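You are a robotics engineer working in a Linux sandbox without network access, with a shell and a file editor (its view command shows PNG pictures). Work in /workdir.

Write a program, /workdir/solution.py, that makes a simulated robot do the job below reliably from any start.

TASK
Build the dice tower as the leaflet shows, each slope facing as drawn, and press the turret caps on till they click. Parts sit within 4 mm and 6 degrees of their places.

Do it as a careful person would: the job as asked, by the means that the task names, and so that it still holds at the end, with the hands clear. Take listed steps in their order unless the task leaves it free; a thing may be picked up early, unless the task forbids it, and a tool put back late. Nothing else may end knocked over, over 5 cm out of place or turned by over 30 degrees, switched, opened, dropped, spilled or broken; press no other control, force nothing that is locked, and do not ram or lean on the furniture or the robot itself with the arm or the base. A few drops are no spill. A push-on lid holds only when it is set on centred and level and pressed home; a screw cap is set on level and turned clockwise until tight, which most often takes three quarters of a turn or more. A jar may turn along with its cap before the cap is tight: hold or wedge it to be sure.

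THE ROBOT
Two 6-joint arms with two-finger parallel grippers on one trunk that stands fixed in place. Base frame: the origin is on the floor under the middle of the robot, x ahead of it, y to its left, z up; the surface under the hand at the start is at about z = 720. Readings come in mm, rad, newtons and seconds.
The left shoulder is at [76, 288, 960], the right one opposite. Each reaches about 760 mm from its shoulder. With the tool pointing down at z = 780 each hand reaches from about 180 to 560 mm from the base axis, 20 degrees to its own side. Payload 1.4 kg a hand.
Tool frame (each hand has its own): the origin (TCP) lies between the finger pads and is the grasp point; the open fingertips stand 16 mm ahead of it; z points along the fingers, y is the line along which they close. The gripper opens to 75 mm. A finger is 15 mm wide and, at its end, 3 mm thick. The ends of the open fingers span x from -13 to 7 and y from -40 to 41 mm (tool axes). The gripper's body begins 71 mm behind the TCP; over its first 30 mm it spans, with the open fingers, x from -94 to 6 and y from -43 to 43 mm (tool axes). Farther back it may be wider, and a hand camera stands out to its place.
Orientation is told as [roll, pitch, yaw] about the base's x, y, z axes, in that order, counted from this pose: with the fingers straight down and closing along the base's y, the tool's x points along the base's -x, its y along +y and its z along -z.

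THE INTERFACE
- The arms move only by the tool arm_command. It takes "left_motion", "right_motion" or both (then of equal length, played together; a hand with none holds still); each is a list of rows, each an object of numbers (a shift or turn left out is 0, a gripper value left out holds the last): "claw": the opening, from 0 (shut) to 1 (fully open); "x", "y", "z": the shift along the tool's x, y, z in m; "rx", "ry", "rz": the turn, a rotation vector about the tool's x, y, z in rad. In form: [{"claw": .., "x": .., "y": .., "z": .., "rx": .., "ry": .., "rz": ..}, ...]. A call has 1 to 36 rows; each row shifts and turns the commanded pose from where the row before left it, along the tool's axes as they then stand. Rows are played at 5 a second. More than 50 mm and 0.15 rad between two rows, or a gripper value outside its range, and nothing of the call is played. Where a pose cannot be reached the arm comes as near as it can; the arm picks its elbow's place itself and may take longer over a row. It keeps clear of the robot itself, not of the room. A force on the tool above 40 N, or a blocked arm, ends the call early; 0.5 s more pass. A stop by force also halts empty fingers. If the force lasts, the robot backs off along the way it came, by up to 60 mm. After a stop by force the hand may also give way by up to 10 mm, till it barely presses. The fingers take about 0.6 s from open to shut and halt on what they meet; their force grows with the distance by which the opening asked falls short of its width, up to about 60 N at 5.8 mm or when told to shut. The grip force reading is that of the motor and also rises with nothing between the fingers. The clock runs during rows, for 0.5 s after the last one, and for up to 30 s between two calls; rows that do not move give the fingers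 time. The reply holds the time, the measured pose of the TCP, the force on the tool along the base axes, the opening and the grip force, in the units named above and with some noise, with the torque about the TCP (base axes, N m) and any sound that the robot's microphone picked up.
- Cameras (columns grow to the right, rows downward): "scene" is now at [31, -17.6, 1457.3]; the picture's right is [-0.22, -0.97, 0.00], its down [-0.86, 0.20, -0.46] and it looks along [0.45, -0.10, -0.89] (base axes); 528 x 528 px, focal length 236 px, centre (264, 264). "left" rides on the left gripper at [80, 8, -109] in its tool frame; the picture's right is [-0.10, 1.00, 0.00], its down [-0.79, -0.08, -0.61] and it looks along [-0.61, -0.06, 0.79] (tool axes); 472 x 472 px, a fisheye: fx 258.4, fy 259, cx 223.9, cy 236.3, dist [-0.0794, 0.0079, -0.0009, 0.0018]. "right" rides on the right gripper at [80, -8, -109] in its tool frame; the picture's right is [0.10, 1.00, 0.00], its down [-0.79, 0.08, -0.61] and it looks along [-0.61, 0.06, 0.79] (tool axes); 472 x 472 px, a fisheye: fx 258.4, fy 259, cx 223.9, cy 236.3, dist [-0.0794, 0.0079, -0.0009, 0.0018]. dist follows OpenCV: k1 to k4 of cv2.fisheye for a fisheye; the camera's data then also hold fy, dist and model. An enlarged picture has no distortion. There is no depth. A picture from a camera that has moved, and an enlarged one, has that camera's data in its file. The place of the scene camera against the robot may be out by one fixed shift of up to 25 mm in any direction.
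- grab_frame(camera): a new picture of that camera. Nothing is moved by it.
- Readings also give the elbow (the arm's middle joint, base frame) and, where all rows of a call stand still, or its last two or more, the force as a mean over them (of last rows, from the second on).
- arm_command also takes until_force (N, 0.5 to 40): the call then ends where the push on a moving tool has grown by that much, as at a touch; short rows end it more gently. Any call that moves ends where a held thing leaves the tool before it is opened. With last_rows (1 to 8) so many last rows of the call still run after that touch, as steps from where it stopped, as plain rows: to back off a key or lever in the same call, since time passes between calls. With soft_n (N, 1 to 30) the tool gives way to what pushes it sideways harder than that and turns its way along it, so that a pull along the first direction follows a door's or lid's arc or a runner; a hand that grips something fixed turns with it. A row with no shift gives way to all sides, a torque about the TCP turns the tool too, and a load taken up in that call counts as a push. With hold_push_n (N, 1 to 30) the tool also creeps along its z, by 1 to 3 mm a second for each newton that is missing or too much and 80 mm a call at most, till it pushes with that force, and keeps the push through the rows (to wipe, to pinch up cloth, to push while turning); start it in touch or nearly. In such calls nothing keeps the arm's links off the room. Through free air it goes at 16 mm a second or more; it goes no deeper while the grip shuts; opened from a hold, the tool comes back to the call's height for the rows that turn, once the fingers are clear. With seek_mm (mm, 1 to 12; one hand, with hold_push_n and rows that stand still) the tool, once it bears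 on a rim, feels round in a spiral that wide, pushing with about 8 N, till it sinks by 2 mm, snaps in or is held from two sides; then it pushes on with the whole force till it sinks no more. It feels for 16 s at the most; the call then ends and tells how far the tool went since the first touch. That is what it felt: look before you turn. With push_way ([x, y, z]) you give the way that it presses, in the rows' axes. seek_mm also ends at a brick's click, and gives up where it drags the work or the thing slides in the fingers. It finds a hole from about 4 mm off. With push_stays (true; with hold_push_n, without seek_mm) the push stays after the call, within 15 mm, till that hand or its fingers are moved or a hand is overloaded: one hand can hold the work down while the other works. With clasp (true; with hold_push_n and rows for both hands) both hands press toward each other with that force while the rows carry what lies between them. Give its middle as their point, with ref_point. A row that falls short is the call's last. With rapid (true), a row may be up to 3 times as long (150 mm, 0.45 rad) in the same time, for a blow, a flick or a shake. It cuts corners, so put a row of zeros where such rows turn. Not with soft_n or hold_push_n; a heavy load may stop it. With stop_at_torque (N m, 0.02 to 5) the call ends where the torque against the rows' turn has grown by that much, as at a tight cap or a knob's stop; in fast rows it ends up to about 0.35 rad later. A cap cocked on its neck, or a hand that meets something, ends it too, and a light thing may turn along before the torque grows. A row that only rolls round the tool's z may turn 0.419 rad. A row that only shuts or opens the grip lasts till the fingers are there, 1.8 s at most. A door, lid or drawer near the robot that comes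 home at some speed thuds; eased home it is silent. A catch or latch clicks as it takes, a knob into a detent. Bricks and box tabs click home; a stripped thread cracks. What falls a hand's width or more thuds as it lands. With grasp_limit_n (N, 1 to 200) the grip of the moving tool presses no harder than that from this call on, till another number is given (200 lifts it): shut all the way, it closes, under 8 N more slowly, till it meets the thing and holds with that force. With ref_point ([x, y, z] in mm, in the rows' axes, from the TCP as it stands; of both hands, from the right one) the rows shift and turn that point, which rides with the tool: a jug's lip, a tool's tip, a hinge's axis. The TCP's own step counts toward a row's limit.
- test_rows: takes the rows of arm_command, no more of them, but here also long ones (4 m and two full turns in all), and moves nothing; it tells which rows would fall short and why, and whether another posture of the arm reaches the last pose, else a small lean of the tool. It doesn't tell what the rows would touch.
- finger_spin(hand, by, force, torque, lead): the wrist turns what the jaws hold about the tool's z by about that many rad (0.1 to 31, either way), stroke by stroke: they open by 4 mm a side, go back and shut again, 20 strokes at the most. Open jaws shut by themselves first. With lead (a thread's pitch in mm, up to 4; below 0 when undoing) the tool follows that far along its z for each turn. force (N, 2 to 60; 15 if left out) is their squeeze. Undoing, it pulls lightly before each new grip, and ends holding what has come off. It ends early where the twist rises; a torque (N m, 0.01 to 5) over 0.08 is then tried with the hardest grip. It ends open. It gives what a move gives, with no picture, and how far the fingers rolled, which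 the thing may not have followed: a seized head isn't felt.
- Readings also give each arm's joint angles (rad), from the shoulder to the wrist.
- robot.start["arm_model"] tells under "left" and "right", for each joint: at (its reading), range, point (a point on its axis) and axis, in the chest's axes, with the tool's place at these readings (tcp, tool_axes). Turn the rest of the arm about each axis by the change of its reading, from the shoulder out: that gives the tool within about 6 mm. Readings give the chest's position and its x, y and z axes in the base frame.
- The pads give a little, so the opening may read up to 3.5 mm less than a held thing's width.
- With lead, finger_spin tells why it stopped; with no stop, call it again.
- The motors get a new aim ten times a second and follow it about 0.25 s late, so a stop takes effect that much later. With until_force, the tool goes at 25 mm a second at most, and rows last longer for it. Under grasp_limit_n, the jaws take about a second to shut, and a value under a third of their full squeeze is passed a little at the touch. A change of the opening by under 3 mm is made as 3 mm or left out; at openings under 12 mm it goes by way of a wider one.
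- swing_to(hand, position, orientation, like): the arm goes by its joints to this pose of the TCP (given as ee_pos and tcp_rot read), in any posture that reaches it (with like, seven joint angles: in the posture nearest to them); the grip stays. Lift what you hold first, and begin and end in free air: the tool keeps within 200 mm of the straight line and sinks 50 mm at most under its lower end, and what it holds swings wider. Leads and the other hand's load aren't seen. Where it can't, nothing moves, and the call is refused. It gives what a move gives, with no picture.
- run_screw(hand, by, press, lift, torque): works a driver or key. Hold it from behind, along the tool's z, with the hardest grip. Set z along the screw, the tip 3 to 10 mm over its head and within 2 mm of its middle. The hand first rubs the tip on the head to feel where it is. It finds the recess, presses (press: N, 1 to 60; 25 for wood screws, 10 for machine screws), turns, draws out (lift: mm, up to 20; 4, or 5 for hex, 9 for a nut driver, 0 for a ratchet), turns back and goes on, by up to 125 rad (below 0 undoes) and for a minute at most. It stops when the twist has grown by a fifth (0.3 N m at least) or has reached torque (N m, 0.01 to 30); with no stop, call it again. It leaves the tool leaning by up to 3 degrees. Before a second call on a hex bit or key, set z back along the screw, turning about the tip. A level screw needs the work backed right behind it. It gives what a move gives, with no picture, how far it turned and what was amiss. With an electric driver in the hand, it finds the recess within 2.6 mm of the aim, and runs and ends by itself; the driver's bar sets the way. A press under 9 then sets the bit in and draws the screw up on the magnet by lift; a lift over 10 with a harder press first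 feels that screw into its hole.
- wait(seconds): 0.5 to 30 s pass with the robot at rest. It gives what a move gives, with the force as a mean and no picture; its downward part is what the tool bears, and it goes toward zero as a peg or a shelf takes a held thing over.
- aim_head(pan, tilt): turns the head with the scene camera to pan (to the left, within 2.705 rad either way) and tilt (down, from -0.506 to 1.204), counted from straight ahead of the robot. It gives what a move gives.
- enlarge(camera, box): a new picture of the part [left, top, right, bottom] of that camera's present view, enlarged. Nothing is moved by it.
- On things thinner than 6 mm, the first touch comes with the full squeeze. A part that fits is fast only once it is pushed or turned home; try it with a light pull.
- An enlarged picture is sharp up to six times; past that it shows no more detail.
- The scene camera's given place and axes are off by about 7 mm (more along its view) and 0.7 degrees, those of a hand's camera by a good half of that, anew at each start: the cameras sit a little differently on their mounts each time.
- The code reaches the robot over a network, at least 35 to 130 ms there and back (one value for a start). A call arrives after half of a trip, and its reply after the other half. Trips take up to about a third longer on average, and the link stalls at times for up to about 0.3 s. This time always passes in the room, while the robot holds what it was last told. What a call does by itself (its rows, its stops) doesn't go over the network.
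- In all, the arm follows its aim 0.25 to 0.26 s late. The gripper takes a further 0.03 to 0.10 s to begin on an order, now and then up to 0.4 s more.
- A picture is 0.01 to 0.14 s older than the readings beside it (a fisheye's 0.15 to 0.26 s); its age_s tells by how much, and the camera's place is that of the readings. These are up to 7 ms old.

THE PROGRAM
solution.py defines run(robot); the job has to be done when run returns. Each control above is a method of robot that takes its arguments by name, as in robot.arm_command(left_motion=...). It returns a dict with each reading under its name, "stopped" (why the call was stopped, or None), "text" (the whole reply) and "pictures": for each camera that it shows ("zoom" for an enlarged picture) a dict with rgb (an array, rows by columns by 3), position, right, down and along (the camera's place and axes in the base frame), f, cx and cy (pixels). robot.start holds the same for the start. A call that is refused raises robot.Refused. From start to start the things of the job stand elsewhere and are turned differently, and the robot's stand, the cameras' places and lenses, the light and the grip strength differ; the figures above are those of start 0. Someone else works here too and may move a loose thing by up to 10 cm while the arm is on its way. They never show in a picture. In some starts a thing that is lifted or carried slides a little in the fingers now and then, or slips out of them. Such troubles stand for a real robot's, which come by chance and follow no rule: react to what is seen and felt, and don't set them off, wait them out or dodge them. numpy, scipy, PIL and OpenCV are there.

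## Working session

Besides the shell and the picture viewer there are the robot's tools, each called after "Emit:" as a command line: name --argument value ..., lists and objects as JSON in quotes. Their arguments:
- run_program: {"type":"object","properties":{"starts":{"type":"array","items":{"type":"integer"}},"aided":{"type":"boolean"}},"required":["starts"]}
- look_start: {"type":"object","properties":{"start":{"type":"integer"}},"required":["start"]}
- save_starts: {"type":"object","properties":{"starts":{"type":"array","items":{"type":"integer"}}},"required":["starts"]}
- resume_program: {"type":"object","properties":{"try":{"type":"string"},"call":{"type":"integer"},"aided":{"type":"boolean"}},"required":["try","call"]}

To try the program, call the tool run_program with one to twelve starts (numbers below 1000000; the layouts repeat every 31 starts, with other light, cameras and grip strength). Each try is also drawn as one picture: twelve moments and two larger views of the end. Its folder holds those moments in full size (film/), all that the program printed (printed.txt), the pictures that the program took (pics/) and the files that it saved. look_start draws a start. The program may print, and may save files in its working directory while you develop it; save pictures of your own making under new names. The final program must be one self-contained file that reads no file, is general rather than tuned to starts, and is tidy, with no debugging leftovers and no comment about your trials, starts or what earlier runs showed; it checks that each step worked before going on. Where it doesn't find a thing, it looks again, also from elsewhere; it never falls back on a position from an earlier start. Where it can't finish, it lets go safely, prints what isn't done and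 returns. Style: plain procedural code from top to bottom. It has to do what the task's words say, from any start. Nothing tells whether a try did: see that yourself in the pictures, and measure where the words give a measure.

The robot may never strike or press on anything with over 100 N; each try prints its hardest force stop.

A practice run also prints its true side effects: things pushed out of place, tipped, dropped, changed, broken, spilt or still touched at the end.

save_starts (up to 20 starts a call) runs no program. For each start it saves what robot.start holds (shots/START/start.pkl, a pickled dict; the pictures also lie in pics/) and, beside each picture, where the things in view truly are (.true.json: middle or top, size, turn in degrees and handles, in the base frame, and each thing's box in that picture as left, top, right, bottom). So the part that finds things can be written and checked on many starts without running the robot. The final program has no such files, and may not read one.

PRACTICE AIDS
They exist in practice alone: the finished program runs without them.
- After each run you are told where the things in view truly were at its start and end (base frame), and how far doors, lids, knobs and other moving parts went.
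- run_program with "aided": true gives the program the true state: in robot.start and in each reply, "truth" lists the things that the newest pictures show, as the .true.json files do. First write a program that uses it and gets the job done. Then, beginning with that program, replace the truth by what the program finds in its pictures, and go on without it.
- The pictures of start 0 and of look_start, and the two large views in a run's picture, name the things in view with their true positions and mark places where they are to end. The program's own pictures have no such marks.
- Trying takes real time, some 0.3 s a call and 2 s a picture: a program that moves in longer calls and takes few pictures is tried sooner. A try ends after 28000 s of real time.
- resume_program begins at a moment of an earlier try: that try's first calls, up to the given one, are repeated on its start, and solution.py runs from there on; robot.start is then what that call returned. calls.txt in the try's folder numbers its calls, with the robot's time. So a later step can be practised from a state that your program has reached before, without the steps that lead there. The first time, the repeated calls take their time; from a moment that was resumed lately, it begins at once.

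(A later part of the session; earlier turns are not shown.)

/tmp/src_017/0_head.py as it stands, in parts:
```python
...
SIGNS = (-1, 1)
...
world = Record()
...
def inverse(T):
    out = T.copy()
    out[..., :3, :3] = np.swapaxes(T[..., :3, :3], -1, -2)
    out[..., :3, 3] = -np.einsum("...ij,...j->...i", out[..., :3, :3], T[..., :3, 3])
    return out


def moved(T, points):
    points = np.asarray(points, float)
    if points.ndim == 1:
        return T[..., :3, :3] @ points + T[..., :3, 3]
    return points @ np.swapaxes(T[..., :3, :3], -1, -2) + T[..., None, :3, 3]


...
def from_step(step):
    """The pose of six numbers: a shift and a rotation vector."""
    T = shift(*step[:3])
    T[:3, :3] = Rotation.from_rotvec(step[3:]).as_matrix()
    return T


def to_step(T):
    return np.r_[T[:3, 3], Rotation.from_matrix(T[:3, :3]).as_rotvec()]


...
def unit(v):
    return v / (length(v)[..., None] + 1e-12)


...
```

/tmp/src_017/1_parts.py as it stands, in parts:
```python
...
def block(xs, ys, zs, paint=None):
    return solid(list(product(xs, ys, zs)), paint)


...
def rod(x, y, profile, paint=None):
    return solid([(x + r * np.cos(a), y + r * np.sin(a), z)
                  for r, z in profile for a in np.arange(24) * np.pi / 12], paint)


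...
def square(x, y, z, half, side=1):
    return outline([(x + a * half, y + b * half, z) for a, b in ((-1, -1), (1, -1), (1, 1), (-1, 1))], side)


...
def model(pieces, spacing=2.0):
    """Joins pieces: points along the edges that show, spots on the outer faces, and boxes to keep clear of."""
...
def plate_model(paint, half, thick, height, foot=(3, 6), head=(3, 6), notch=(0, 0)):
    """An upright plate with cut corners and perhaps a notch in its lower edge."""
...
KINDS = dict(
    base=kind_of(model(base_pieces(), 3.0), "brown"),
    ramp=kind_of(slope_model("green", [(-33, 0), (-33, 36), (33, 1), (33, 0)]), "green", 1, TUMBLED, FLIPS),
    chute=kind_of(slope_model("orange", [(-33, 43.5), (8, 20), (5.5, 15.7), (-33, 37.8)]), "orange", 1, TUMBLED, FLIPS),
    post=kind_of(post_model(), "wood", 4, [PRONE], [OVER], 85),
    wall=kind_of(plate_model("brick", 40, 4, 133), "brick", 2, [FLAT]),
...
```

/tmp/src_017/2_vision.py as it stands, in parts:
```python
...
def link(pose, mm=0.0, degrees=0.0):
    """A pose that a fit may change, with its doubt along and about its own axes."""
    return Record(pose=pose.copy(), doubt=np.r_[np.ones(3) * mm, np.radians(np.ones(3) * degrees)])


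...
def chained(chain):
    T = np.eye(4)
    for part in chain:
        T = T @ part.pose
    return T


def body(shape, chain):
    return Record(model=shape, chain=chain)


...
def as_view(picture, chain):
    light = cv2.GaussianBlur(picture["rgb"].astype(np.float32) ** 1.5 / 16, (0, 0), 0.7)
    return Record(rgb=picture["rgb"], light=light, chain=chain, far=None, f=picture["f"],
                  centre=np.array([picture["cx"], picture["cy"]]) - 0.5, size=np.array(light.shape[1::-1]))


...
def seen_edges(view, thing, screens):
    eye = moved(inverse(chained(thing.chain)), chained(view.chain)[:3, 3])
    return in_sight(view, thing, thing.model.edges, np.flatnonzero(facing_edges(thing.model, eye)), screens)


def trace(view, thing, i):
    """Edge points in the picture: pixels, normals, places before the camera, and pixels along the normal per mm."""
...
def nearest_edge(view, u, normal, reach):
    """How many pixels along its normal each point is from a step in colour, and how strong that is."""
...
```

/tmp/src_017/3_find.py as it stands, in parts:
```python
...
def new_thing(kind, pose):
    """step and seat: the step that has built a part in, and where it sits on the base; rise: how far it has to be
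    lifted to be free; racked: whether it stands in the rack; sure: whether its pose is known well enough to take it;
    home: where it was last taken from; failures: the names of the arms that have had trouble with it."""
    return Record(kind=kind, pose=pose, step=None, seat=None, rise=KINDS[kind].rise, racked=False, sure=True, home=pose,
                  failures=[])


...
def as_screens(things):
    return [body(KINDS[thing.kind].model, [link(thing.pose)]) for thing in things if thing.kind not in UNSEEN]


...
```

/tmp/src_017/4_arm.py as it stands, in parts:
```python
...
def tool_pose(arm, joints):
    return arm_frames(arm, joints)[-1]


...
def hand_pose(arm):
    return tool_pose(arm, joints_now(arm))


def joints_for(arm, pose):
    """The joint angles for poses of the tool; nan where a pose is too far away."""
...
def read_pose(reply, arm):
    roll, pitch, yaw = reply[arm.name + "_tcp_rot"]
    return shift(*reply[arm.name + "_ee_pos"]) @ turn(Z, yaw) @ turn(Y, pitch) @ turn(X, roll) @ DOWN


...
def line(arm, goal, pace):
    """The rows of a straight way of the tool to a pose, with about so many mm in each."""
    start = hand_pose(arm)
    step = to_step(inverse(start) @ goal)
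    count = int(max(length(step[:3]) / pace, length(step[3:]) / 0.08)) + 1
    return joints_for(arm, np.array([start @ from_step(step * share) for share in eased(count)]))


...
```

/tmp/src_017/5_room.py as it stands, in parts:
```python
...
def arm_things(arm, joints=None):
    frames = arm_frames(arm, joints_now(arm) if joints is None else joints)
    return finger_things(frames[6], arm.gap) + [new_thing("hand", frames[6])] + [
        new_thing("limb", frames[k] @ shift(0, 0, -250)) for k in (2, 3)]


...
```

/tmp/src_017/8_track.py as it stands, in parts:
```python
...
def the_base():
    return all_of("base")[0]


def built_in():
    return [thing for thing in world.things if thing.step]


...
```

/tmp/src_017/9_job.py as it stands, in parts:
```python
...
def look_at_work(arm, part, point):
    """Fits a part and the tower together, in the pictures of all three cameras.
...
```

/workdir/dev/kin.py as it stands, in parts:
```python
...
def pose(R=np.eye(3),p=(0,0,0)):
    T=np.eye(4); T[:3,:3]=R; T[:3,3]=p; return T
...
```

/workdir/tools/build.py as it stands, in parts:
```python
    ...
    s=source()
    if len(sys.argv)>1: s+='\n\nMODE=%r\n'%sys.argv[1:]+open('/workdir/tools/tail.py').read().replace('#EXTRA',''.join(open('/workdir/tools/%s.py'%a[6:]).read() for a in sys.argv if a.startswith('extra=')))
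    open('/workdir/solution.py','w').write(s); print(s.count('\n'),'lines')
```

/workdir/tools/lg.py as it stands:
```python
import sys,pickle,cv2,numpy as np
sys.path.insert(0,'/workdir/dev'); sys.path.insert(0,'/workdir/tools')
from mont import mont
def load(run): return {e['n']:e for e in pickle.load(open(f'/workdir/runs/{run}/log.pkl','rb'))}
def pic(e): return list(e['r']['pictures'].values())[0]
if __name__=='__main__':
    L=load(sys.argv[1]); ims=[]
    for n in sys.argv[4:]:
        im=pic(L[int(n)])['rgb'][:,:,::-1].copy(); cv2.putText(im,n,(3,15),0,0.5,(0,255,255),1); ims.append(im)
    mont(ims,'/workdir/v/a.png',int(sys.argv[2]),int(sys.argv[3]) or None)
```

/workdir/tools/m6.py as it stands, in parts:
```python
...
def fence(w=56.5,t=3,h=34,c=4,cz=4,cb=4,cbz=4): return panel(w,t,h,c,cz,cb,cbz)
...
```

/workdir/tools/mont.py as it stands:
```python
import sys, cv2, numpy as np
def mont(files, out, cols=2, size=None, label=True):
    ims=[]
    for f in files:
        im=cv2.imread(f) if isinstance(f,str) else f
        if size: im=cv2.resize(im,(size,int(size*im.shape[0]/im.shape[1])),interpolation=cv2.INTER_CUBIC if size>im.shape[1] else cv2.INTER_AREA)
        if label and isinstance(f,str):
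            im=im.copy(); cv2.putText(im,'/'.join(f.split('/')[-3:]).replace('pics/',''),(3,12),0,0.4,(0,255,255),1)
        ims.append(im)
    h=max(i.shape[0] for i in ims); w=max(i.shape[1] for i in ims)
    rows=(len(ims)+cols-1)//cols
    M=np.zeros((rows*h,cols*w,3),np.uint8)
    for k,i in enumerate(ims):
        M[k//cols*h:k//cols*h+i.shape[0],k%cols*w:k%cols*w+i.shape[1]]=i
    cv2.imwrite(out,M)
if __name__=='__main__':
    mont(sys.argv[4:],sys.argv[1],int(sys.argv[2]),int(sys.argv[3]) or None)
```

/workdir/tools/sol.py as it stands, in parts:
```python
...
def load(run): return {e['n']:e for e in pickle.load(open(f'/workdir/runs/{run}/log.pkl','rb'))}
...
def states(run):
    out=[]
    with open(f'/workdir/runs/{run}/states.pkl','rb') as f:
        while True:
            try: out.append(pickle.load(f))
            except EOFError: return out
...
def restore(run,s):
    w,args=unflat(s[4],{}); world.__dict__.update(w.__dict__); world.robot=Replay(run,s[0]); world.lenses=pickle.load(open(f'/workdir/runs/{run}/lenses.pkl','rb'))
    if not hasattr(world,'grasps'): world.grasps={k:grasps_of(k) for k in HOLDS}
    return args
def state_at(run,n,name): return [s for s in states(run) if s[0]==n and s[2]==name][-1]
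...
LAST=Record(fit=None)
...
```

View /workdir/v/a.png

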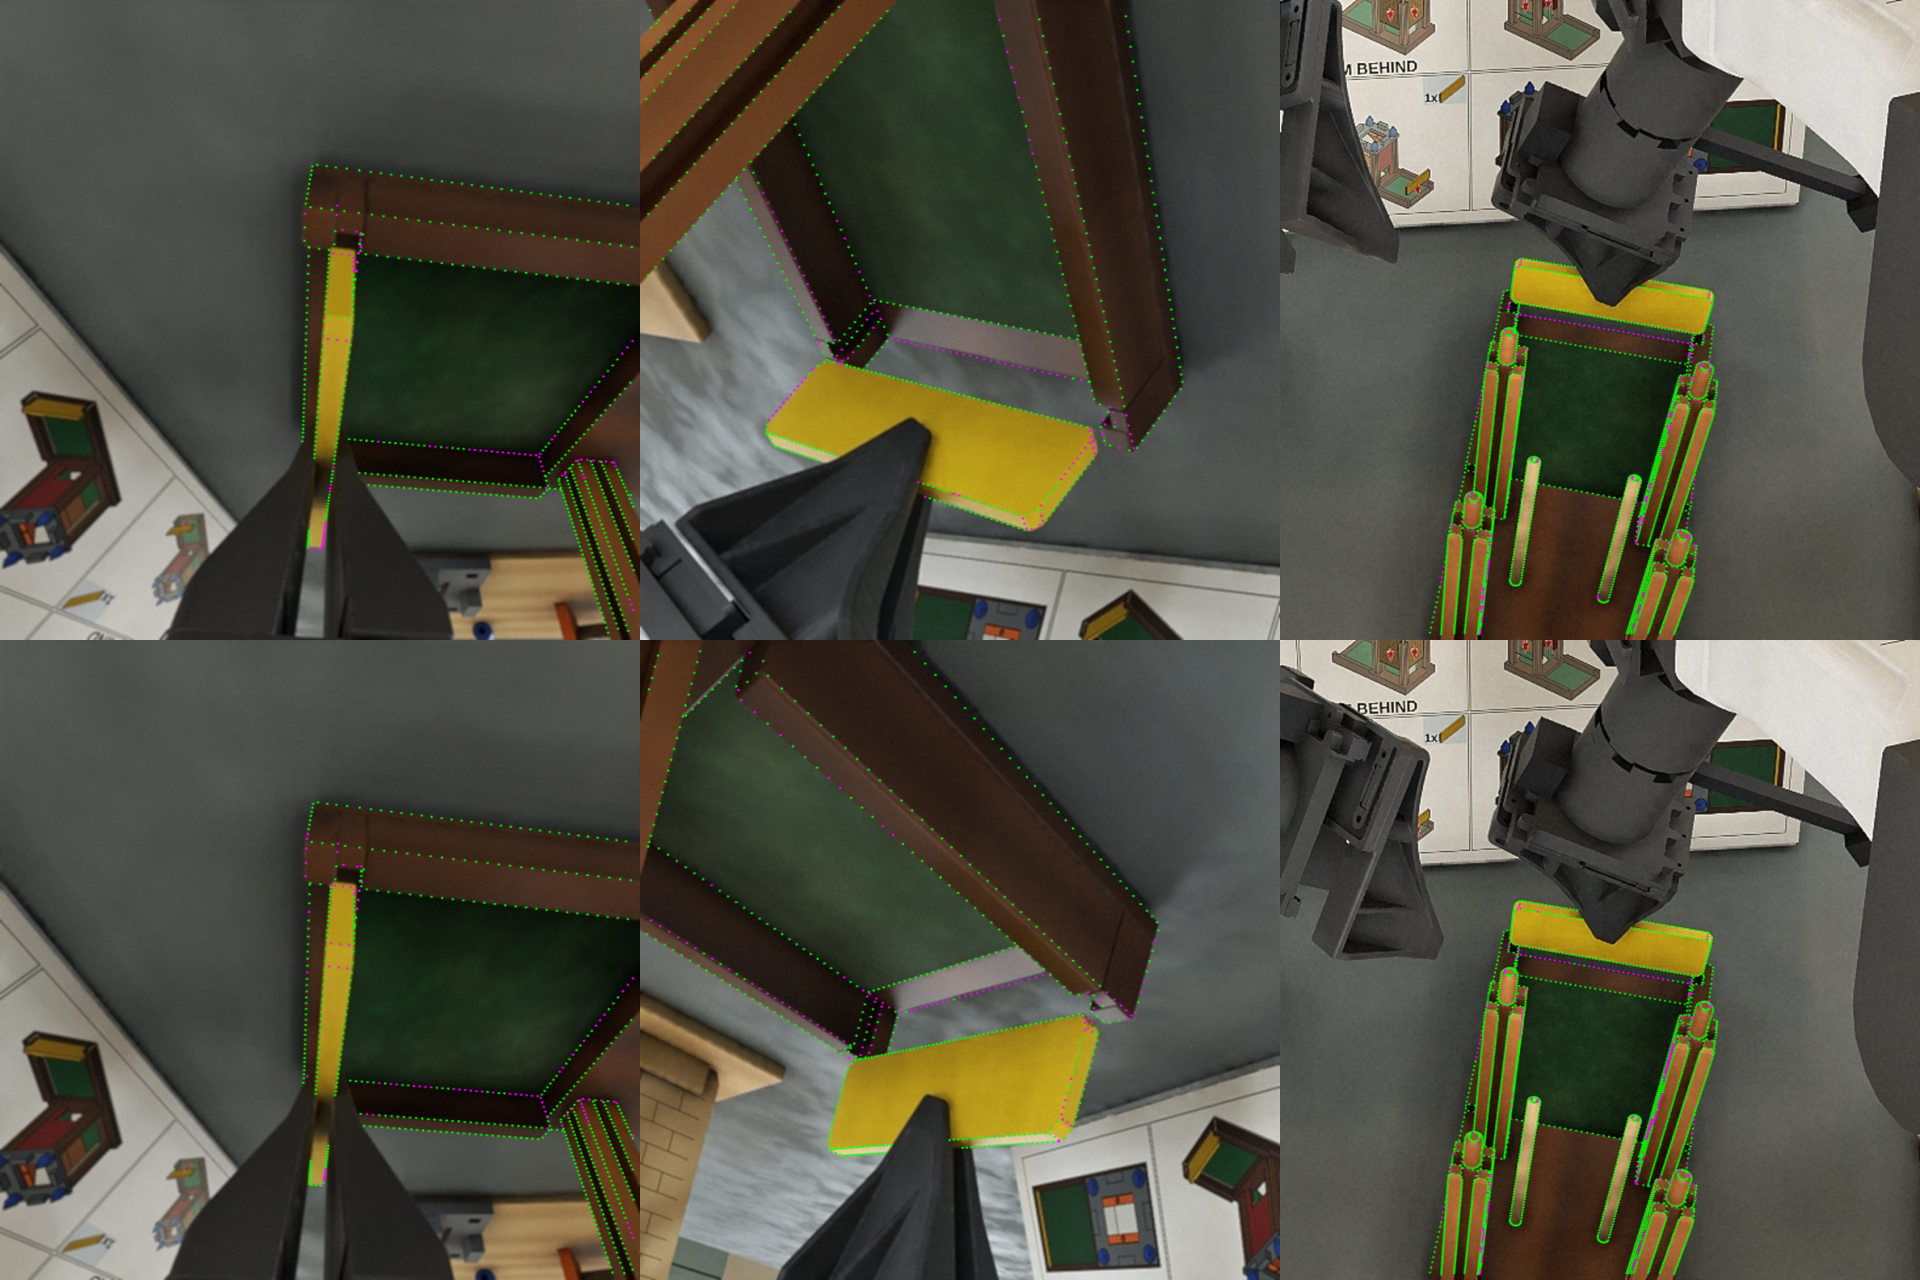

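```bash
cd /workdir/tools && cat > /tmp/e.py <<'E'
import sys; sys.path.insert(0,'/workdir/tools')
from sol import *
out=[]
for st in (11,13,14,16,17,18,19):
    run='017_start%d'%st
    S=[s for s in states(run) if s[2]=='look_at_work' and s[3]==16]
    for s in [S[k] for k in sorted({0,len(S)//2,len(S)-1})]:
        args=restore(run,s)
        if args[1].kind!='fence': continue
        try: views,q=look_at_work(*args)
        except Trouble: continue
        B=the_base().pose
        for v in views: out.append((st,s[0],v.rgb,v.f,v.centre,inverse(B)@chained(v.chain),inverse(B)@args[1].pose))
pickle.dump(out,open('/tmp/fence.pkl','wb')); print(len(out))
E
python3 /tmp/e.py; cat > /tmp/f.py <<'E'
import sys; sys.path.insert(0,'/workdir/tools')
from sol import *
out=pickle.load(open('/tmp/fence.pkl','rb')); ims=[]; S=8
for st,n,rgb,f,c,C,P in out:
    for side in (-1,1):
        xs,ys=np.meshgrid(164+(np.arange(24*S)+.5)/S,side*(46+(np.arange(20*S)+.5)/S))
        pts=np.stack([xs,ys,xs*0+29.8],-1); l=moved(inverse(C),pts.reshape(-1,3)); u=(c+f*l[:,:2]/l[:,2:]).reshape(*xs.shape,2).astype(np.float32)
        res=f/l[:,2].mean()*unit(C[:3,3]-pts.mean((0,1)))[2]**.5
        if u.min()<0 or u.max()>len(rgb) or res<2.2: continue
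        im=cv2.remap(np.ascontiguousarray(rgb[:,:,::-1]),u[...,0],u[...,1],cv2.INTER_CUBIC); im=np.clip(255*(im/max(np.percentile(im[-60:-35].max(-1),80)*1.3,30))**0.8,0,255).astype(np.uint8)
        for x in (170.7,178,186): cv2.line(im,(int((x-164)*S),0),(int((x-164)*S),12),(0,255,0)); cv2.line(im,(int((x-164)*S),20*S-12),(int((x-164)*S),20*S),(0,255,0))
        for y in (52,57.5,62): cv2.line(im,(0,int((y-46)*S)),(12,int((y-46)*S)),(0,255,0))
        cv2.putText(im,'%d:%d %d h%.0f'%(st,n,side,P[2,3]-9),(60,14),0,0.4,(255,255,0)); ims.append((res,im))
ims=[i for r,i in sorted(ims,key=lambda x:-x[0])[:42]]; print(len(ims))
while len(ims)%7: ims.append(ims[0]*0)
cv2.imwrite('/workdir/v/a.png',np.vstack([np.hstack(ims[k:k+7]) for k in range(0,len(ims),7)]))
E
python3 /tmp/f.py
```

```text
63
23
```

View /workdir/v/a.png

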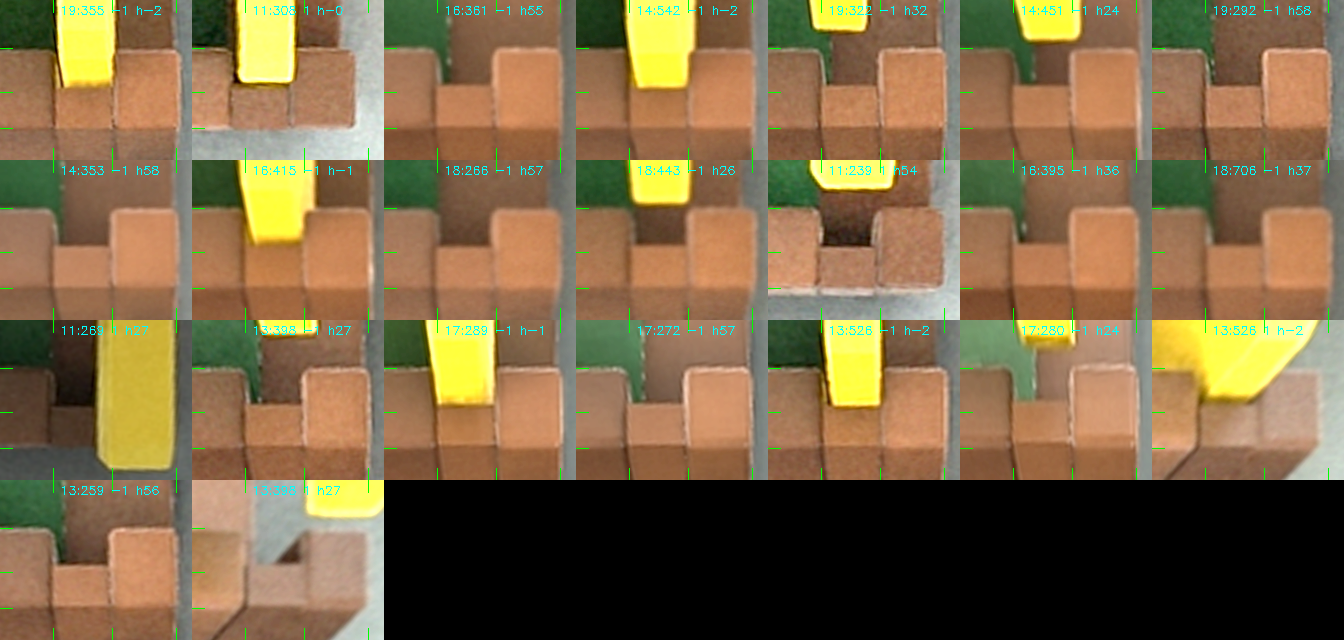

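```bash
cd /workdir/tools && cat > /tmp/g.py <<'E'
import sys; sys.path.insert(0,'/workdir/tools')
from sol import *
import sol
D=[]
for st in (11,13,14,16,17,18,19):
    run='017_start%d'%st
    S=[s for s in states(run) if s[2]=='look_at_work' and s[3]==16]
    for s in [S[k] for k in sorted({0,1,len(S)//2,len(S)-2,len(S)-1})]:
        args=restore(run,s)
        if args[1].kind!='fence': continue
        try: views,q=look_at_work(*args)
        except Trouble: continue
        vs,bodies,screens=LAST.fit
        for v in vs: v.far=None
        D.append((st,s[0],[(v.rgb,v.f,v.centre,chained(v.chain)) for v in vs],[(k,chained(b.chain)) for k,b in zip(['base']+[t.kind for t in built_in()]+['fence'],bodies)],[(t.kind,t.pose) for a in world.arms for t in arm_things(a)]))
pickle.dump(D,open('/tmp/fence2.pkl','wb')); print(len(D))
E
python3 /tmp/g.py; sed -n 1,60p meas.py
```

```text
33
import sys; sys.path.insert(0,'/workdir/tools')
from lg import *
from vis import *
import vis
from scipy.optimize import least_squares
np.set_printoptions(linewidth=200,suppress=True,precision=3)
def pnp(c,C,pts,uv):
    """camera pose from clicked points"""
    f=lambda x: np.r_[(project(c,apply(inv(C@pose(rot(x[3:]),x[:3])),pts))-np.array(uv)).ravel(),x[:3]*0.01,x[3:]]
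    x=least_squares(f,np.zeros(6)).x; return C@pose(rot(x[3:]),x[:3])
def fit_shape(make,par,views,chain,free=None,reaches=(4,3,2,2,2),screens=(),sig=3.0):
    """joint fit of shape numbers and of each view's first link"""
    names=free or list(par); par=dict(par); p0=dict(par)
    for reach in reaches:
        sh=make(**par); n=len(names); H=np.zeros((n+6*len(views),)*2); b=np.zeros(len(H))
        dP=[]
        for nm in names:
            s2=make(**{**par,nm:par[nm]+0.01})
            from scipy.spatial import cKDTree
            j=cKDTree(np.c_[s2.P,s2.A+s2.B]).query(np.c_[sh.P,sh.A+sh.B])[1]; d=(s2.P[j]-sh.P)*100; d[np.abs(d).max(1)>3]=0; dP.append(d)
        dP=np.stack(dP,-1); rs=[]
        for k,v in enumerate(views):
            body=(sh,chain); i=seen_edges(v,body,[body]+list(screens)); u,nn,X,g=trace(v,body,i); d,s=nearest_edge(v,u,nn,reach)
            D=inv(chain_pose(v.chain))@chain_pose(chain)
            J=np.zeros((len(i),len(H))); J[:,:n]=np.einsum('ni,nij->nj',g@D[:3,:3],dP[i]); J[:,n+6*k:n+6*k+6]=-np.c_[g,np.cross(X,g)]
            w=np.clip((s-0.015)/0.08,0,1)/(1+(d/(0.4*reach))**2)**2; H+=J.T@(J*w[:,None]); b+=J.T@(w*d); rs.append((np.sqrt((w*d*d).sum()/w.sum()),((abs(d)<.9)&(s>.03)).mean()))
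        H[np.arange(len(H)),np.arange(len(H))]+=np.r_[np.ones(n)/sig**2,np.tile([1e-2]*3+[100]*3,len(views))]
        x=np.linalg.solve(H,b)
        for k,nm in enumerate(names): par[nm]+=x[k]
        for k,v in enumerate(views): nudge(v.chain[-1],x[n+6*k:n+6*k+6])
    sd=np.sqrt(np.diag(np.linalg.inv(H)))[:n]
    print(' '.join(f'{nm}={par[nm]:.2f}({s:.2f})' for nm,s in zip(names,sd))); print(np.round(rs,2).tolist())
    return par
```

```bash
cd /workdir/tools && cat > /tmp/h.py <<'E'
import sys; sys.path.insert(0,'/workdir/tools')
from sol import *
from scipy.spatial import cKDTree
D=pickle.load(open('/tmp/fence2.pkl','rb'))
def base_m(x0,x1,sy,top,yi,yo,end,sill,send,felt,fend,**k):
    pieces = [block((-62, 62), (-62, 62), (3, 23), "brown"), block((62, fend), (-yi, yi), (3, felt), "felt"),
              block((fend, send), (-yi, yi), (3, sill), "brown"), block((-50, 174), (-50, 50), (0, 3), "brown")]
    pieces[-1].lines = []
    for s in SIGNS:
        pieces += [block((62, x0), (s * yi, s * yo), (3, top), "brown"), block((x0, x1), (s * sy, s * yo), (3, top), "brown"),
                   block((x1, end), (s * yi, s * yo), (3, top), "brown"), rod(0, s * 23.5, [(3, 23), (3, 143), (1.5, 145)], "dowel"),
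                   square(45, s * 45, 23, 9.3), square(-45, s * 45, 23, 9.3)]
    return model(pieces,2.0)
def fence_m(half,thick,height,fx,fz,hx,hz,**k): return plate_model('yellow',half,thick,height,(fx,fz),(hx,hz))
par=dict(x0=170.8,x1=177.9,sy=56.8,top=29.8,yi=52,yo=62,end=186,sill=8.2,send=186.01,felt=9.4,fend=170,half=56.3,thick=6,height=34,fx=3,fz=4,hx=3,hz=4)
names=list(par); n=len(names)
obs=[]
for st,c,vs,bs,arms in D:
    V=[as_view(dict(rgb=rgb,f=f,cx=ce[0]+.5,cy=ce[1]+.5),[link(C)]) for rgb,f,ce,C in vs]
    obs.append((V,[body(KINDS[k].model,[link(p)]) for k,p in bs],as_screens([new_thing(k,p) for k,p in arms])))
for reach in (3,2,2,2,2):
    M=[base_m(**par),fence_m(**par)]; dP=[]
    for m,make in zip(M,(base_m,fence_m)):
        ds=[]
        for nm in names:
            s2=make(**{**par,nm:par[nm]+0.01})
            j=cKDTree(np.c_[s2.edges,s2.left+s2.right]).query(np.c_[m.edges,m.left+m.right])[1]; d=(s2.edges[j]-m.edges)*100; d[np.abs(d).max(1)>3]=0; ds.append(d)
        dP.append(np.stack(ds,-1))
    N=n+24*len(obs); H=np.zeros((N,N)); b=np.zeros(N); ag=[[],[]]
    for o,(V,B,S) in enumerate(obs):
        B[0].model,B[-1].model=M
        for k,v in enumerate(V):
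            for t in B:
                i=seen_edges(v,t,B+S)
                if not len(i): continue
                u,nn,X,g=trace(v,t,i); d,s=nearest_edge(v,u,nn,reach); T=inverse(chained(v.chain))@chained(t.chain)
                J=np.zeros((len(i),n+24)); gl=g@T[:3,:3]
                if t is B[0] or t is B[-1]: J[:,:n]=np.einsum('ni,nij->nj',gl,dP[t is B[-1]][i]); ag[t is B[-1]]+=list((abs(d)<.9)&(s>.03))
                if t is B[-1]: J[:,n+18:]=np.c_[gl,np.cross(t.model.edges[i],gl)]
                J[:,n+6*k:n+6*k+6]=-np.c_[g,np.cross(X,g)]
                w=np.clip((s-0.015)/0.08,0,1)/(1+(d/(0.4*reach))**2)**2; ix=np.r_[:n,n+24*o:n+24*o+24]
                H[np.ix_(ix,ix)]+=J.T@(J*w[:,None]); b[ix]+=J.T@(w*d)
    H[np.arange(N),np.arange(N)]+=np.r_[np.ones(n)/4,np.tile([.3]*3+[1e4]*3,4*len(obs))]
    x=np.linalg.solve(H,b)
    for k,nm in enumerate(names): par[nm]+=x[k]
    for o,(V,B,S) in enumerate(obs):
        for k,t in enumerate(V+[B[-1]]): t.chain[0].pose=t.chain[0].pose@from_step(x[n+24*o+6*k:][:6])
    print(np.mean(ag[0]).round(3),np.mean(ag[1]).round(3),' '.join('%s=%.2f'%kv for kv in par.items()))
print(np.sqrt(np.diag(np.linalg.inv(H)))[:n])
for (st,c,vs,bs,arms),(V,B,S) in zip(D,obs): print(st,c,to_step(inverse(bs[0][1])@bs[-1][1])*(1,1,1,57,57,57),to_step(inverse(bs[0][1])@chained(B[-1].chain))*(1,1,1,57,57,57))
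E
python3 /tmp/h.py
```

```text
0.847 0.875 x0=170.61 x1=177.65 sy=56.81 top=29.80 yi=52.03 yo=61.98 end=185.81 sill=7.97 send=185.87 felt=9.15 fend=170.12 half=56.37 thick=6.01 height=33.84 fx=2.72 fz=3.46 hx=2.76 hz=3.72
0.875 0.9 x0=170.54 x1=177.58 sy=56.82 top=29.78 yi=52.04 yo=61.99 end=185.76 sill=7.92 send=185.86 felt=9.07 fend=170.20 half=56.32 thick=6.02 height=33.79 fx=2.55 fz=3.09 hx=2.57 hz=3.33
0.875 0.903 x0=170.50 x1=177.55 sy=56.83 top=29.78 yi=52.04 yo=61.99 end=185.74 sill=7.90 send=185.85 felt=9.03 fend=170.24 half=56.31 thick=6.02 height=33.76 fx=2.49 fz=2.85 hx=2.46 hz=3.21
0.875 0.907 x0=170.47 x1=177.53 sy=56.84 top=29.78 yi=52.05 yo=61.99 end=185.73 sill=7.90 send=185.84 felt=9.01 fend=170.26 half=56.30 thick=6.02 height=33.75 fx=2.44 fz=2.74 hx=2.38 hz=3.13
0.874 0.908 x0=170.46 x1=177.52 sy=56.84 top=29.78 yi=52.06 yo=61.99 end=185.72 sill=7.90 send=185.84 felt=9.00 fend=170.27 half=56.30 thick=6.02 height=33.75 fx=2.43 fz=2.68 hx=2.34 hz=3.09
[0.03 0.03 0.03 0.01 0.01 0.01 0.03 0.03 0.03 0.02 0.02 0.02 0.01 0.02 0.08 0.05 0.04 0.05]
11 239 [169.59  -2.34  63.32  -1.75   4.76  93.94] [169.41  -2.47  63.36  -1.5    4.83  93.96]
11 254 [179.25  -4.46  30.47  -2.01   3.27  84.6 ] [179.12  -4.45  30.39  -1.47   3.76  84.61]
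11 269 [179.08   6.84  36.01   0.75  -0.52  90.19] [178.85   6.86  35.94   1.14  -0.06  90.16]
11 284 [178.39   0.74  33.56  -0.74   0.93  89.55] [178.15   0.75  33.54  -0.21   1.48  89.54]
11 308 [173.45  -0.52   8.62  -0.47  -0.46  89.56] [173.72  -0.45   8.46  -0.18  -0.32  89.6 ]
13 259 [177.19  -0.34  64.59  -0.72  -1.03  89.83] [177.18  -0.29  64.54  -0.54  -0.89  89.81]
13 264 [176.27   1.61  35.85  -0.32  -0.77  90.08] [176.06   1.65  35.99  -0.26  -0.55  89.98]
13 398 [176.89   0.91  36.4   -0.14  -0.6   89.44] [176.71   0.99  36.6   -0.1   -0.38  89.38]
13 506 [176.07   1.34  33.96  -0.55  -1.99  89.48] [175.91   1.38  34.12  -0.44  -1.84  89.44]
13 526 [175.34  -0.54   6.53  -0.53  -0.93  89.66] [174.98  -0.59   7.15  -0.41  -0.67  89.62]
14 353 [168.47   1.16  67.18  -0.25  -0.03  90.23] [168.34   1.15  67.19  -0.1    0.06  90.22]
14 358 [175.38   2.24  34.71   0.01  -0.55  89.66] [175.15   2.25  34.75   0.1   -0.36  89.63]
14 451 [176.06   2.14  33.16   0.12  -0.77  89.71] [175.84   2.17  33.04   0.27  -0.69  89.67]
14 532 [174.35   1.13  32.64   0.79   0.36  89.58] [174.15   1.14  32.58   0.85   0.51  89.52]
14 542 [175.07  -3.38   7.32  -0.64  -0.66  89.7 ] [174.64  -2.55   7.75  -0.29  -0.39  89.65]
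16 361 [175.33   1.1   64.16  -1.26  -0.94 -89.05] [175.22   1.09  64.2   -1.38  -0.71 -88.98]
16 366 [174.17  -2.74  34.83   0.54   0.39 -89.33] [173.94  -2.71  34.93   0.48   0.42 -89.4 ]
16 395 [176.18   1.31  44.5    0.36  -0.08 -90.44] [175.95   1.34  44.56   0.24   0.1  -90.44]
16 405 [175.38   0.94  34.02   0.17   0.09 -89.88] [175.14   1.    34.18   0.08   0.2  -89.92]
16 415 [174.57   0.11   7.88   0.1    0.1  -89.45] [174.5    0.14   8.13   0.29  -0.06 -89.47]
17 272 [176.05   2.06  66.27   1.42   0.66 -89.35] [176.1    2.06  66.06   1.38   0.92 -89.29]
17 280 [175.55   0.37  33.42   0.36   0.67 -89.5 ] [175.36   0.47  33.56   0.19   0.81 -89.56]
17 289 [173.7   -0.43   8.2    0.35   0.03 -89.37] [173.56  -0.34   8.59   0.34  -0.1  -89.44]
18 266 [174.38   0.92  66.4    1.75   1.27 -89.82] [174.17   0.86  66.41   1.52   1.81 -89.63]
18 272 [176.13   0.36  35.79   0.71  -0.04 -89.62] [175.94   0.5   35.81   0.42   0.21 -89.6 ]
18 443 [174.65   1.68  35.07   1.09  -0.05 -89.28] [174.37   1.69  35.11   0.82   0.13 -89.32]
18 676 [173.25   2.77  32.35   0.12   0.02 -88.71] [172.91   2.77  32.48  -0.12   0.32 -88.71]
18 706 [178.99   8.07  45.85  10.42   9.91 -89.83] [178.82   8.01  45.86  10.29  10.14 -89.79]
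19 292 [176.18  -0.69  66.73   1.85   0.96 -89.68] [175.94  -0.73  66.7    1.83   1.12 -89.69]
19 298 [176.08   0.35  33.14   0.46   0.59 -89.71] [175.87   0.4   33.26   0.32   0.61 -89.77]
19 322 [174.77   2.34  40.5    4.35   6.04 -90.61] [174.58   2.38  40.54   4.11   6.11 -90.67]
19 337 [173.1    1.36  30.53   0.39   0.27 -89.09] [172.98   1.39  30.64   0.12   0.28 -89.21]
19 355 [174.98  -0.16   7.02   0.53  -0.06 -89.34] [174.44  -0.18   7.64   0.2    0.18 -89.46]
```

```bash
cd /workdir/tools && cat > /tmp/i.py <<'E'
import sys; sys.path.insert(0,'/workdir/tools')
from sol import *
for st,ns in ((18,(272,301,337,379,411)),(14,(358,378,405,451,532)),(13,(264,398)),(17,(280,))):
  run='017_start%d'%st
  R={n:(r,aims) for n,name,r,aims in pickle.load(open('/workdir/runs/%s/readings.pkl'%run,'rb')) if name!='truth'}
  L=open('/workdir/runs/%s/trace.txt'%run).read().split('\n')
  for n in ns:
    args=restore(run,state_at(run,n,'look_at_work')); arm,part,_=args; look_at_work(*args); g=inverse(hand_pose(arm))@part.pose; B=inverse(the_base().pose)
    e=min(int(l.split()[0]) for l in L if ' lower_to ' in l and '=' not in l and int(l.split()[0])>n)
    print(st,n); q0=None
    for k in range(e-1,e+3):
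        kk=max(m for m in R if m<=k); q=joints_for(arm,read_pose(R[kk][0],arm))+arm.offsets; P=B@tool_pose(arm,q)@g
        ends=moved(P,[(-54,0,0),(54,0,0)]); ends=ends[np.argsort(ends[:,1])]
        print('   ',k,(ends-[(174.2,-54,30),(174.2,54,30)]).round(1).tolist(), '' if q0 is None else ((q-q0)*1e3).round(1), R[kk][0]['right_contact_force']); q0=q
E
python3 /tmp/i.py
```

```text
18 272
    276 [[1.3, 0.6, 1.9], [0.9, 0.6, 2.9]]  [0.3, -0.9, 0.1]
    277 [[0.9, 0.1, 0.3], [0.6, 0.1, 1.3]] [-1.1  5.1 -4.   2.3 -1.7 -0.1] [-3.1, -0.7, -0.3]
    278 [[0.9, 1.0, -0.6], [1.3, 1.0, 0.1]] [  3.2  -4.4  12.9 -14.9   6.5   9.5] [0.9, 0.6, 9.8]
    279 [[0.8, 1.3, -0.5], [1.0, 1.3, 0.3]] [ 0.3 -0.7  1.1 -0.4 -1.1 -1.6] [-4.6, -1.7, 5.1]
18 301
    305 [[1.5, 0.9, 4.8], [1.4, 0.9, 3.5]]  [0.5, -0.2, 0.1]
    306 [[0.6, 0.0, 1.8], [0.7, 0.0, 0.3]] [-0.8  5.2  1.7 -2.  -0.2  0.9] [-4.0, -1.2, -0.1]
    307 [[3.3, 1.4, -1.2], [3.4, 1.4, -0.6]] [ -4.  -23.7  56.9 -54.8 -10.7  -2.1] [-0.8, 0.4, 9.3]
    308 [[2.8, 2.2, -1.2], [2.8, 2.2, -0.4]] [ 0.7  0.9 -2.2  2.  -2.6  0.6] [-4.3, -1.4, 6.3]
18 337
    342 [[1.0, 0.9, 3.1], [1.7, 0.9, 3.6]]  [-1.6, -0.4, 0.0]
    343 [[0.2, 0.3, 0.2], [0.9, 0.3, 0.3]] [ -0.2  14.7 -17.3  11.4   0.1  -0.5] [-2.5, -0.6, 1.4]
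    344 [[1.5, 1.1, -1.0], [2.3, 1.1, -0.5]] [  0.1  -6.   16.4 -19.1  -0.1   0.4] [-4.8, -0.3, 7.2]
    345 [[1.0, 1.7, -0.5], [1.7, 1.7, 0.0]] [ 1.5 -2.3  2.5 -0.6  0.2  1.5] [-2.0, -1.0, 7.1]
18 379
    382 [[1.8, 0.7, 3.7], [2.0, 0.7, 4.1]]  [2.8, -0.4, 0.2]
    383 [[1.0, 0.5, 0.2], [1.3, 0.5, 0.3]] [ 0.2  8.7 -3.2 -0.5 -0.2  0.9] [0.1, -0.4, 0.8]
    384 [[1.9, 0.8, -1.0], [2.0, 0.8, -0.2]] [ -0.3 -23.9  51.6 -40.2  -0.6  -1.9] [0.1, 0.1, 9.6]
    385 [[1.7, 1.8, -0.8], [1.6, 1.8, 0.0]] [ 2.  -0.4  0.1 -0.6  0.5  0.2] [-1.8, -0.7, 8.2]
18 411
    417 [[1.4, 0.5, 2.1], [1.1, 0.5, 3.4]]  [-0.8, -0.1, -0.2]
    418 [[2.3, 0.8, -0.6], [1.9, 0.8, 0.7]] [-0.1  9.5 -8.  -1.5 -0.  -0.1] [0.2, -0.4, 0.5]
    419 [[3.5, 2.4, -1.4], [4.1, 2.4, -0.3]] [  1.5  22.8 -41.5  18.8   2.5  10. ] [-1.4, -0.3, 7.3]
    420 [[3.6, 3.5, -1.0], [3.9, 3.5, 0.1]] [ 1.9  3.9 -9.3  5.4 -0.  -0.1] [-1.5, 0.3, 7.8]
14 358
    364 [[1.7, 1.3, 4.4], [1.9, 1.3, 4.4]]  [-1.9, 0.1, 0.2]
    365 [[0.1, 0.9, 0.6], [0.1, 0.9, 0.2]] [ 0.4  8.3 -0.6  0.6 -1.4 -1.6] [-1.2, -0.1, 0.5]
    366 [[3.6, 5.7, -6.2], [3.5, 5.6, -1.4]] [-11.4  -1.1  24.8 -47.5 -42.5  -3.7] [-1.3, -1.8, 8.4]
    367 [[3.3, 6.6, -6.6], [3.2, 6.5, -1.2]] [-0.2  0.1  0.9 -2.  -5.3  0.5] [-2.9, -1.5, 4.9]
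14 378
    384 [[1.7, 0.6, 4.1], [1.9, 0.6, 3.8]]  [0.7, 0.1, -0.6]
    385 [[0.2, 0.2, -0.6], [0.3, 0.2, -1.2]] [ 0.5 10.3 -1.2 -1.1 -1.1 -0.4] [0.4, 0.0, 0.0]
    386 [[3.8, 5.2, -6.8], [4.1, 5.1, -2.7]] [ -9.5  -0.7  21.8 -45.5 -37.1  -1.3] [-0.7, -2.9, 7.3]
    387 [[3.8, 6.0, -6.8], [3.9, 5.9, -2.1]] [-1.5  2.2 -4.9  3.4 -7.6 -1.2] [-3.3, -1.6, 3.4]
14 405
    412 [[2.0, 1.2, 4.7], [1.9, 1.2, 4.4]]  [-1.8, -0.4, 0.0]
    413 [[0.5, -0.2, 0.4], [0.6, -0.2, -0.3]] [-1.   7.4  3.  -2.3  0.1  0.9] [-0.2, -0.8, 0.9]
    414 [[1.1, 0.9, -2.4], [1.3, 0.9, -2.2]] [  0.4 -13.7  37.8 -38.4  -2.3   0.7] [-0.5, -0.6, 9.1]
    415 [[0.3, 2.6, -2.0], [-0.1, 2.6, -1.6]] [ 2.9  1.1 -4.2  4.7 -2.2 -1.4] [0.9, -0.2, 8.4]
14 451
    455 [[1.4, 0.2, 2.9], [1.5, 0.2, 3.2]]  [2.2, 0.7, -0.3]
    456 [[0.8, -0.2, 0.5], [0.9, -0.2, 0.6]] [-0.1  5.6 -1.1 -0.4  0.1  0.4] [-3.4, -1.3, -0.2]
    457 [[2.6, 0.8, -1.7], [2.7, 0.8, -1.0]] [ -0.2  -1.   10.4 -18.9  -0.5  -0.6] [-2.8, -1.0, 9.9]
    458 [[1.9, 2.2, -1.6], [1.6, 2.2, -0.9]] [ 3.1 -0.3  0.2  0.1  0.   0.1] [-2.6, -0.9, 7.4]
14 532
    536 [[1.1, 0.3, 2.5], [0.8, 0.3, 2.6]]  [-1.9, -1.0, -0.9]
    537 [[-0.6, -0.5, -5.2], [-0.9, -0.5, -5.6]] [ 0.3 14.8  1.8 -7.2  0.5  0.8] [1.7, 0.0, -0.3]
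    538 [[-2.5, -1.1, -21.9], [-2.3, -1.1, -22.4]] [  2.5  -2.8  73.8 -80.1   5.7   6. ] [-2.6, -0.5, 1.0]
    539 [[-3.0, -1.8, -23.5], [-2.8, -1.8, -23.9]] [-1.5  2.7  0.8 -0.1 -2.  -0.6] [-1.4, -0.4, 3.5]
13 264
    269 [[1.9, 1.3, 5.4], [1.7, 1.3, 5.5]]  [-2.7, -1.0, 0.1]
    270 [[0.8, 0.2, 0.5], [0.6, 0.2, 0.2]] [-1.4 12.3 -5.4  2.3 -2.4 -1. ] [-1.8, -0.9, 0.1]
    271 [[1.9, 1.3, -2.4], [2.4, 1.3, -1.4]] [ -1.4 -13.1  38.8 -42.   -3.8   8. ] [-4.1, -2.3, 7.9]
    272 [[1.4, 1.6, -2.6], [2.0, 1.6, -1.6]] [ 1.  -1.7  4.2 -2.9  0.3  1. ] [-1.1, -0.9, 6.6]
13 398
    408 [[1.2, 0.7, 4.3], [1.2, 0.7, 5.0]]  [-2.6, -1.2, -0.1]
    409 [[-1.3, 0.1, 0.2], [-1.3, 0.1, 0.3]] [ 1.5  5.7  4.5 -1.   0.2  1.3] [0.1, -0.8, 0.2]
    410 [[-1.3, 0.7, -3.9], [-0.7, 0.7, -3.8]] [  3.1 -13.4  44.  -42.6   8.4   7.9] [-1.1, 0.0, 4.7]
    411 [[-1.9, 0.7, -4.0], [-1.4, 0.7, -3.9]] [ 0.6 -4.1  8.6 -4.7  0.2  0.6] [2.6, 1.0, 7.5]
17 280
    283 [[1.4, 0.4, 2.8], [1.3, 0.4, 4.0]]  [-2.7, -0.6, -0.1]
    284 [[0.4, -0.2, -2.1], [0.1, -0.2, -1.3]] [ -0.2  16.2 -14.1   8.5  -1.2  -2.4] [-3.8, -0.5, 0.5]
    285 [[-0.0, -1.1, -21.6], [0.5, -1.1, -21.9]] [  3.5  18.4  41.7 -65.7  15.3   7.7] [0.5, -0.3, 2.7]
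    286 [[-0.4, -2.0, -23.1], [0.2, -2.0, -23.8]] [-0.4  4.7 -4.2  4.2  2.1 -1.3] [-2.5, 0.7, 4.5]
```

```bash
cd /workdir && cat > tools/ins.py <<'E'
import sys,glob,re,collections
S=collections.defaultdict(list)
for f in sorted(sum((glob.glob('/workdir/runs/%s*/trace.txt'%a) for a in sys.argv[1:]),[])):
    step=None; pushes=0
    for l in open(f):
        w=l.split()
        if len(w)<3: continue
        if w[2]=='lower_to': step=w[4]+'/'+w[5]; pushes=0
        if w[2:4]==['=','push_on']: pushes+=1
        if w[2:4]==['=','lower_to']: S[step].append(('ok' if not pushes else 'w') if w[4]=='True' else 'X%.0f'%float(w[6]))
for k in sorted(S,key=lambda k:int(k[4:].split('/')[0])): print(k,' '.join(S[k]))
E
python3 tools/ins.py 016 017
```

```text
step0/0 X0 w w X119 w ok ok X120 w
step1/0 ok ok ok ok ok ok
step2/0 ok ok X34 ok ok ok ok
step3/0 w ok w w w ok ok ok ok ok ok X15 ok
step4/0 w w w w w ok ok ok ok ok ok ok
step5/0 X2 X17 ok w w ok ok w ok ok ok ok ok ok
step6/0 ok w w X8 w ok ok ok X15 ok ok ok ok ok
step7/140 ok ok ok ok ok
step7/0 ok ok ok ok ok
step8/140 ok ok ok
step8/0 ok ok ok
step9/140 ok ok ok ok ok w ok
step9/0 ok X8 X115 X109 ok
step10/140 ok ok
step10/0 ok ok
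step11/0 w X2 w X1 X1 X1 X1 X1 X1 w w ok ok ok ok ok ok
step12/4 ok ok ok ok ok ok X9 ok
step13/4 ok ok ok ok ok ok
step14/4 ok ok ok ok ok
step15/4 ok ok
step16/0 w X15 X17 X17 X11 X16 ok X16 X14 X18 X19 X18 ok X20 ok ok X20 X20 X20 X20 X18 X14 X12 X20 ok X8 X13 ok
```

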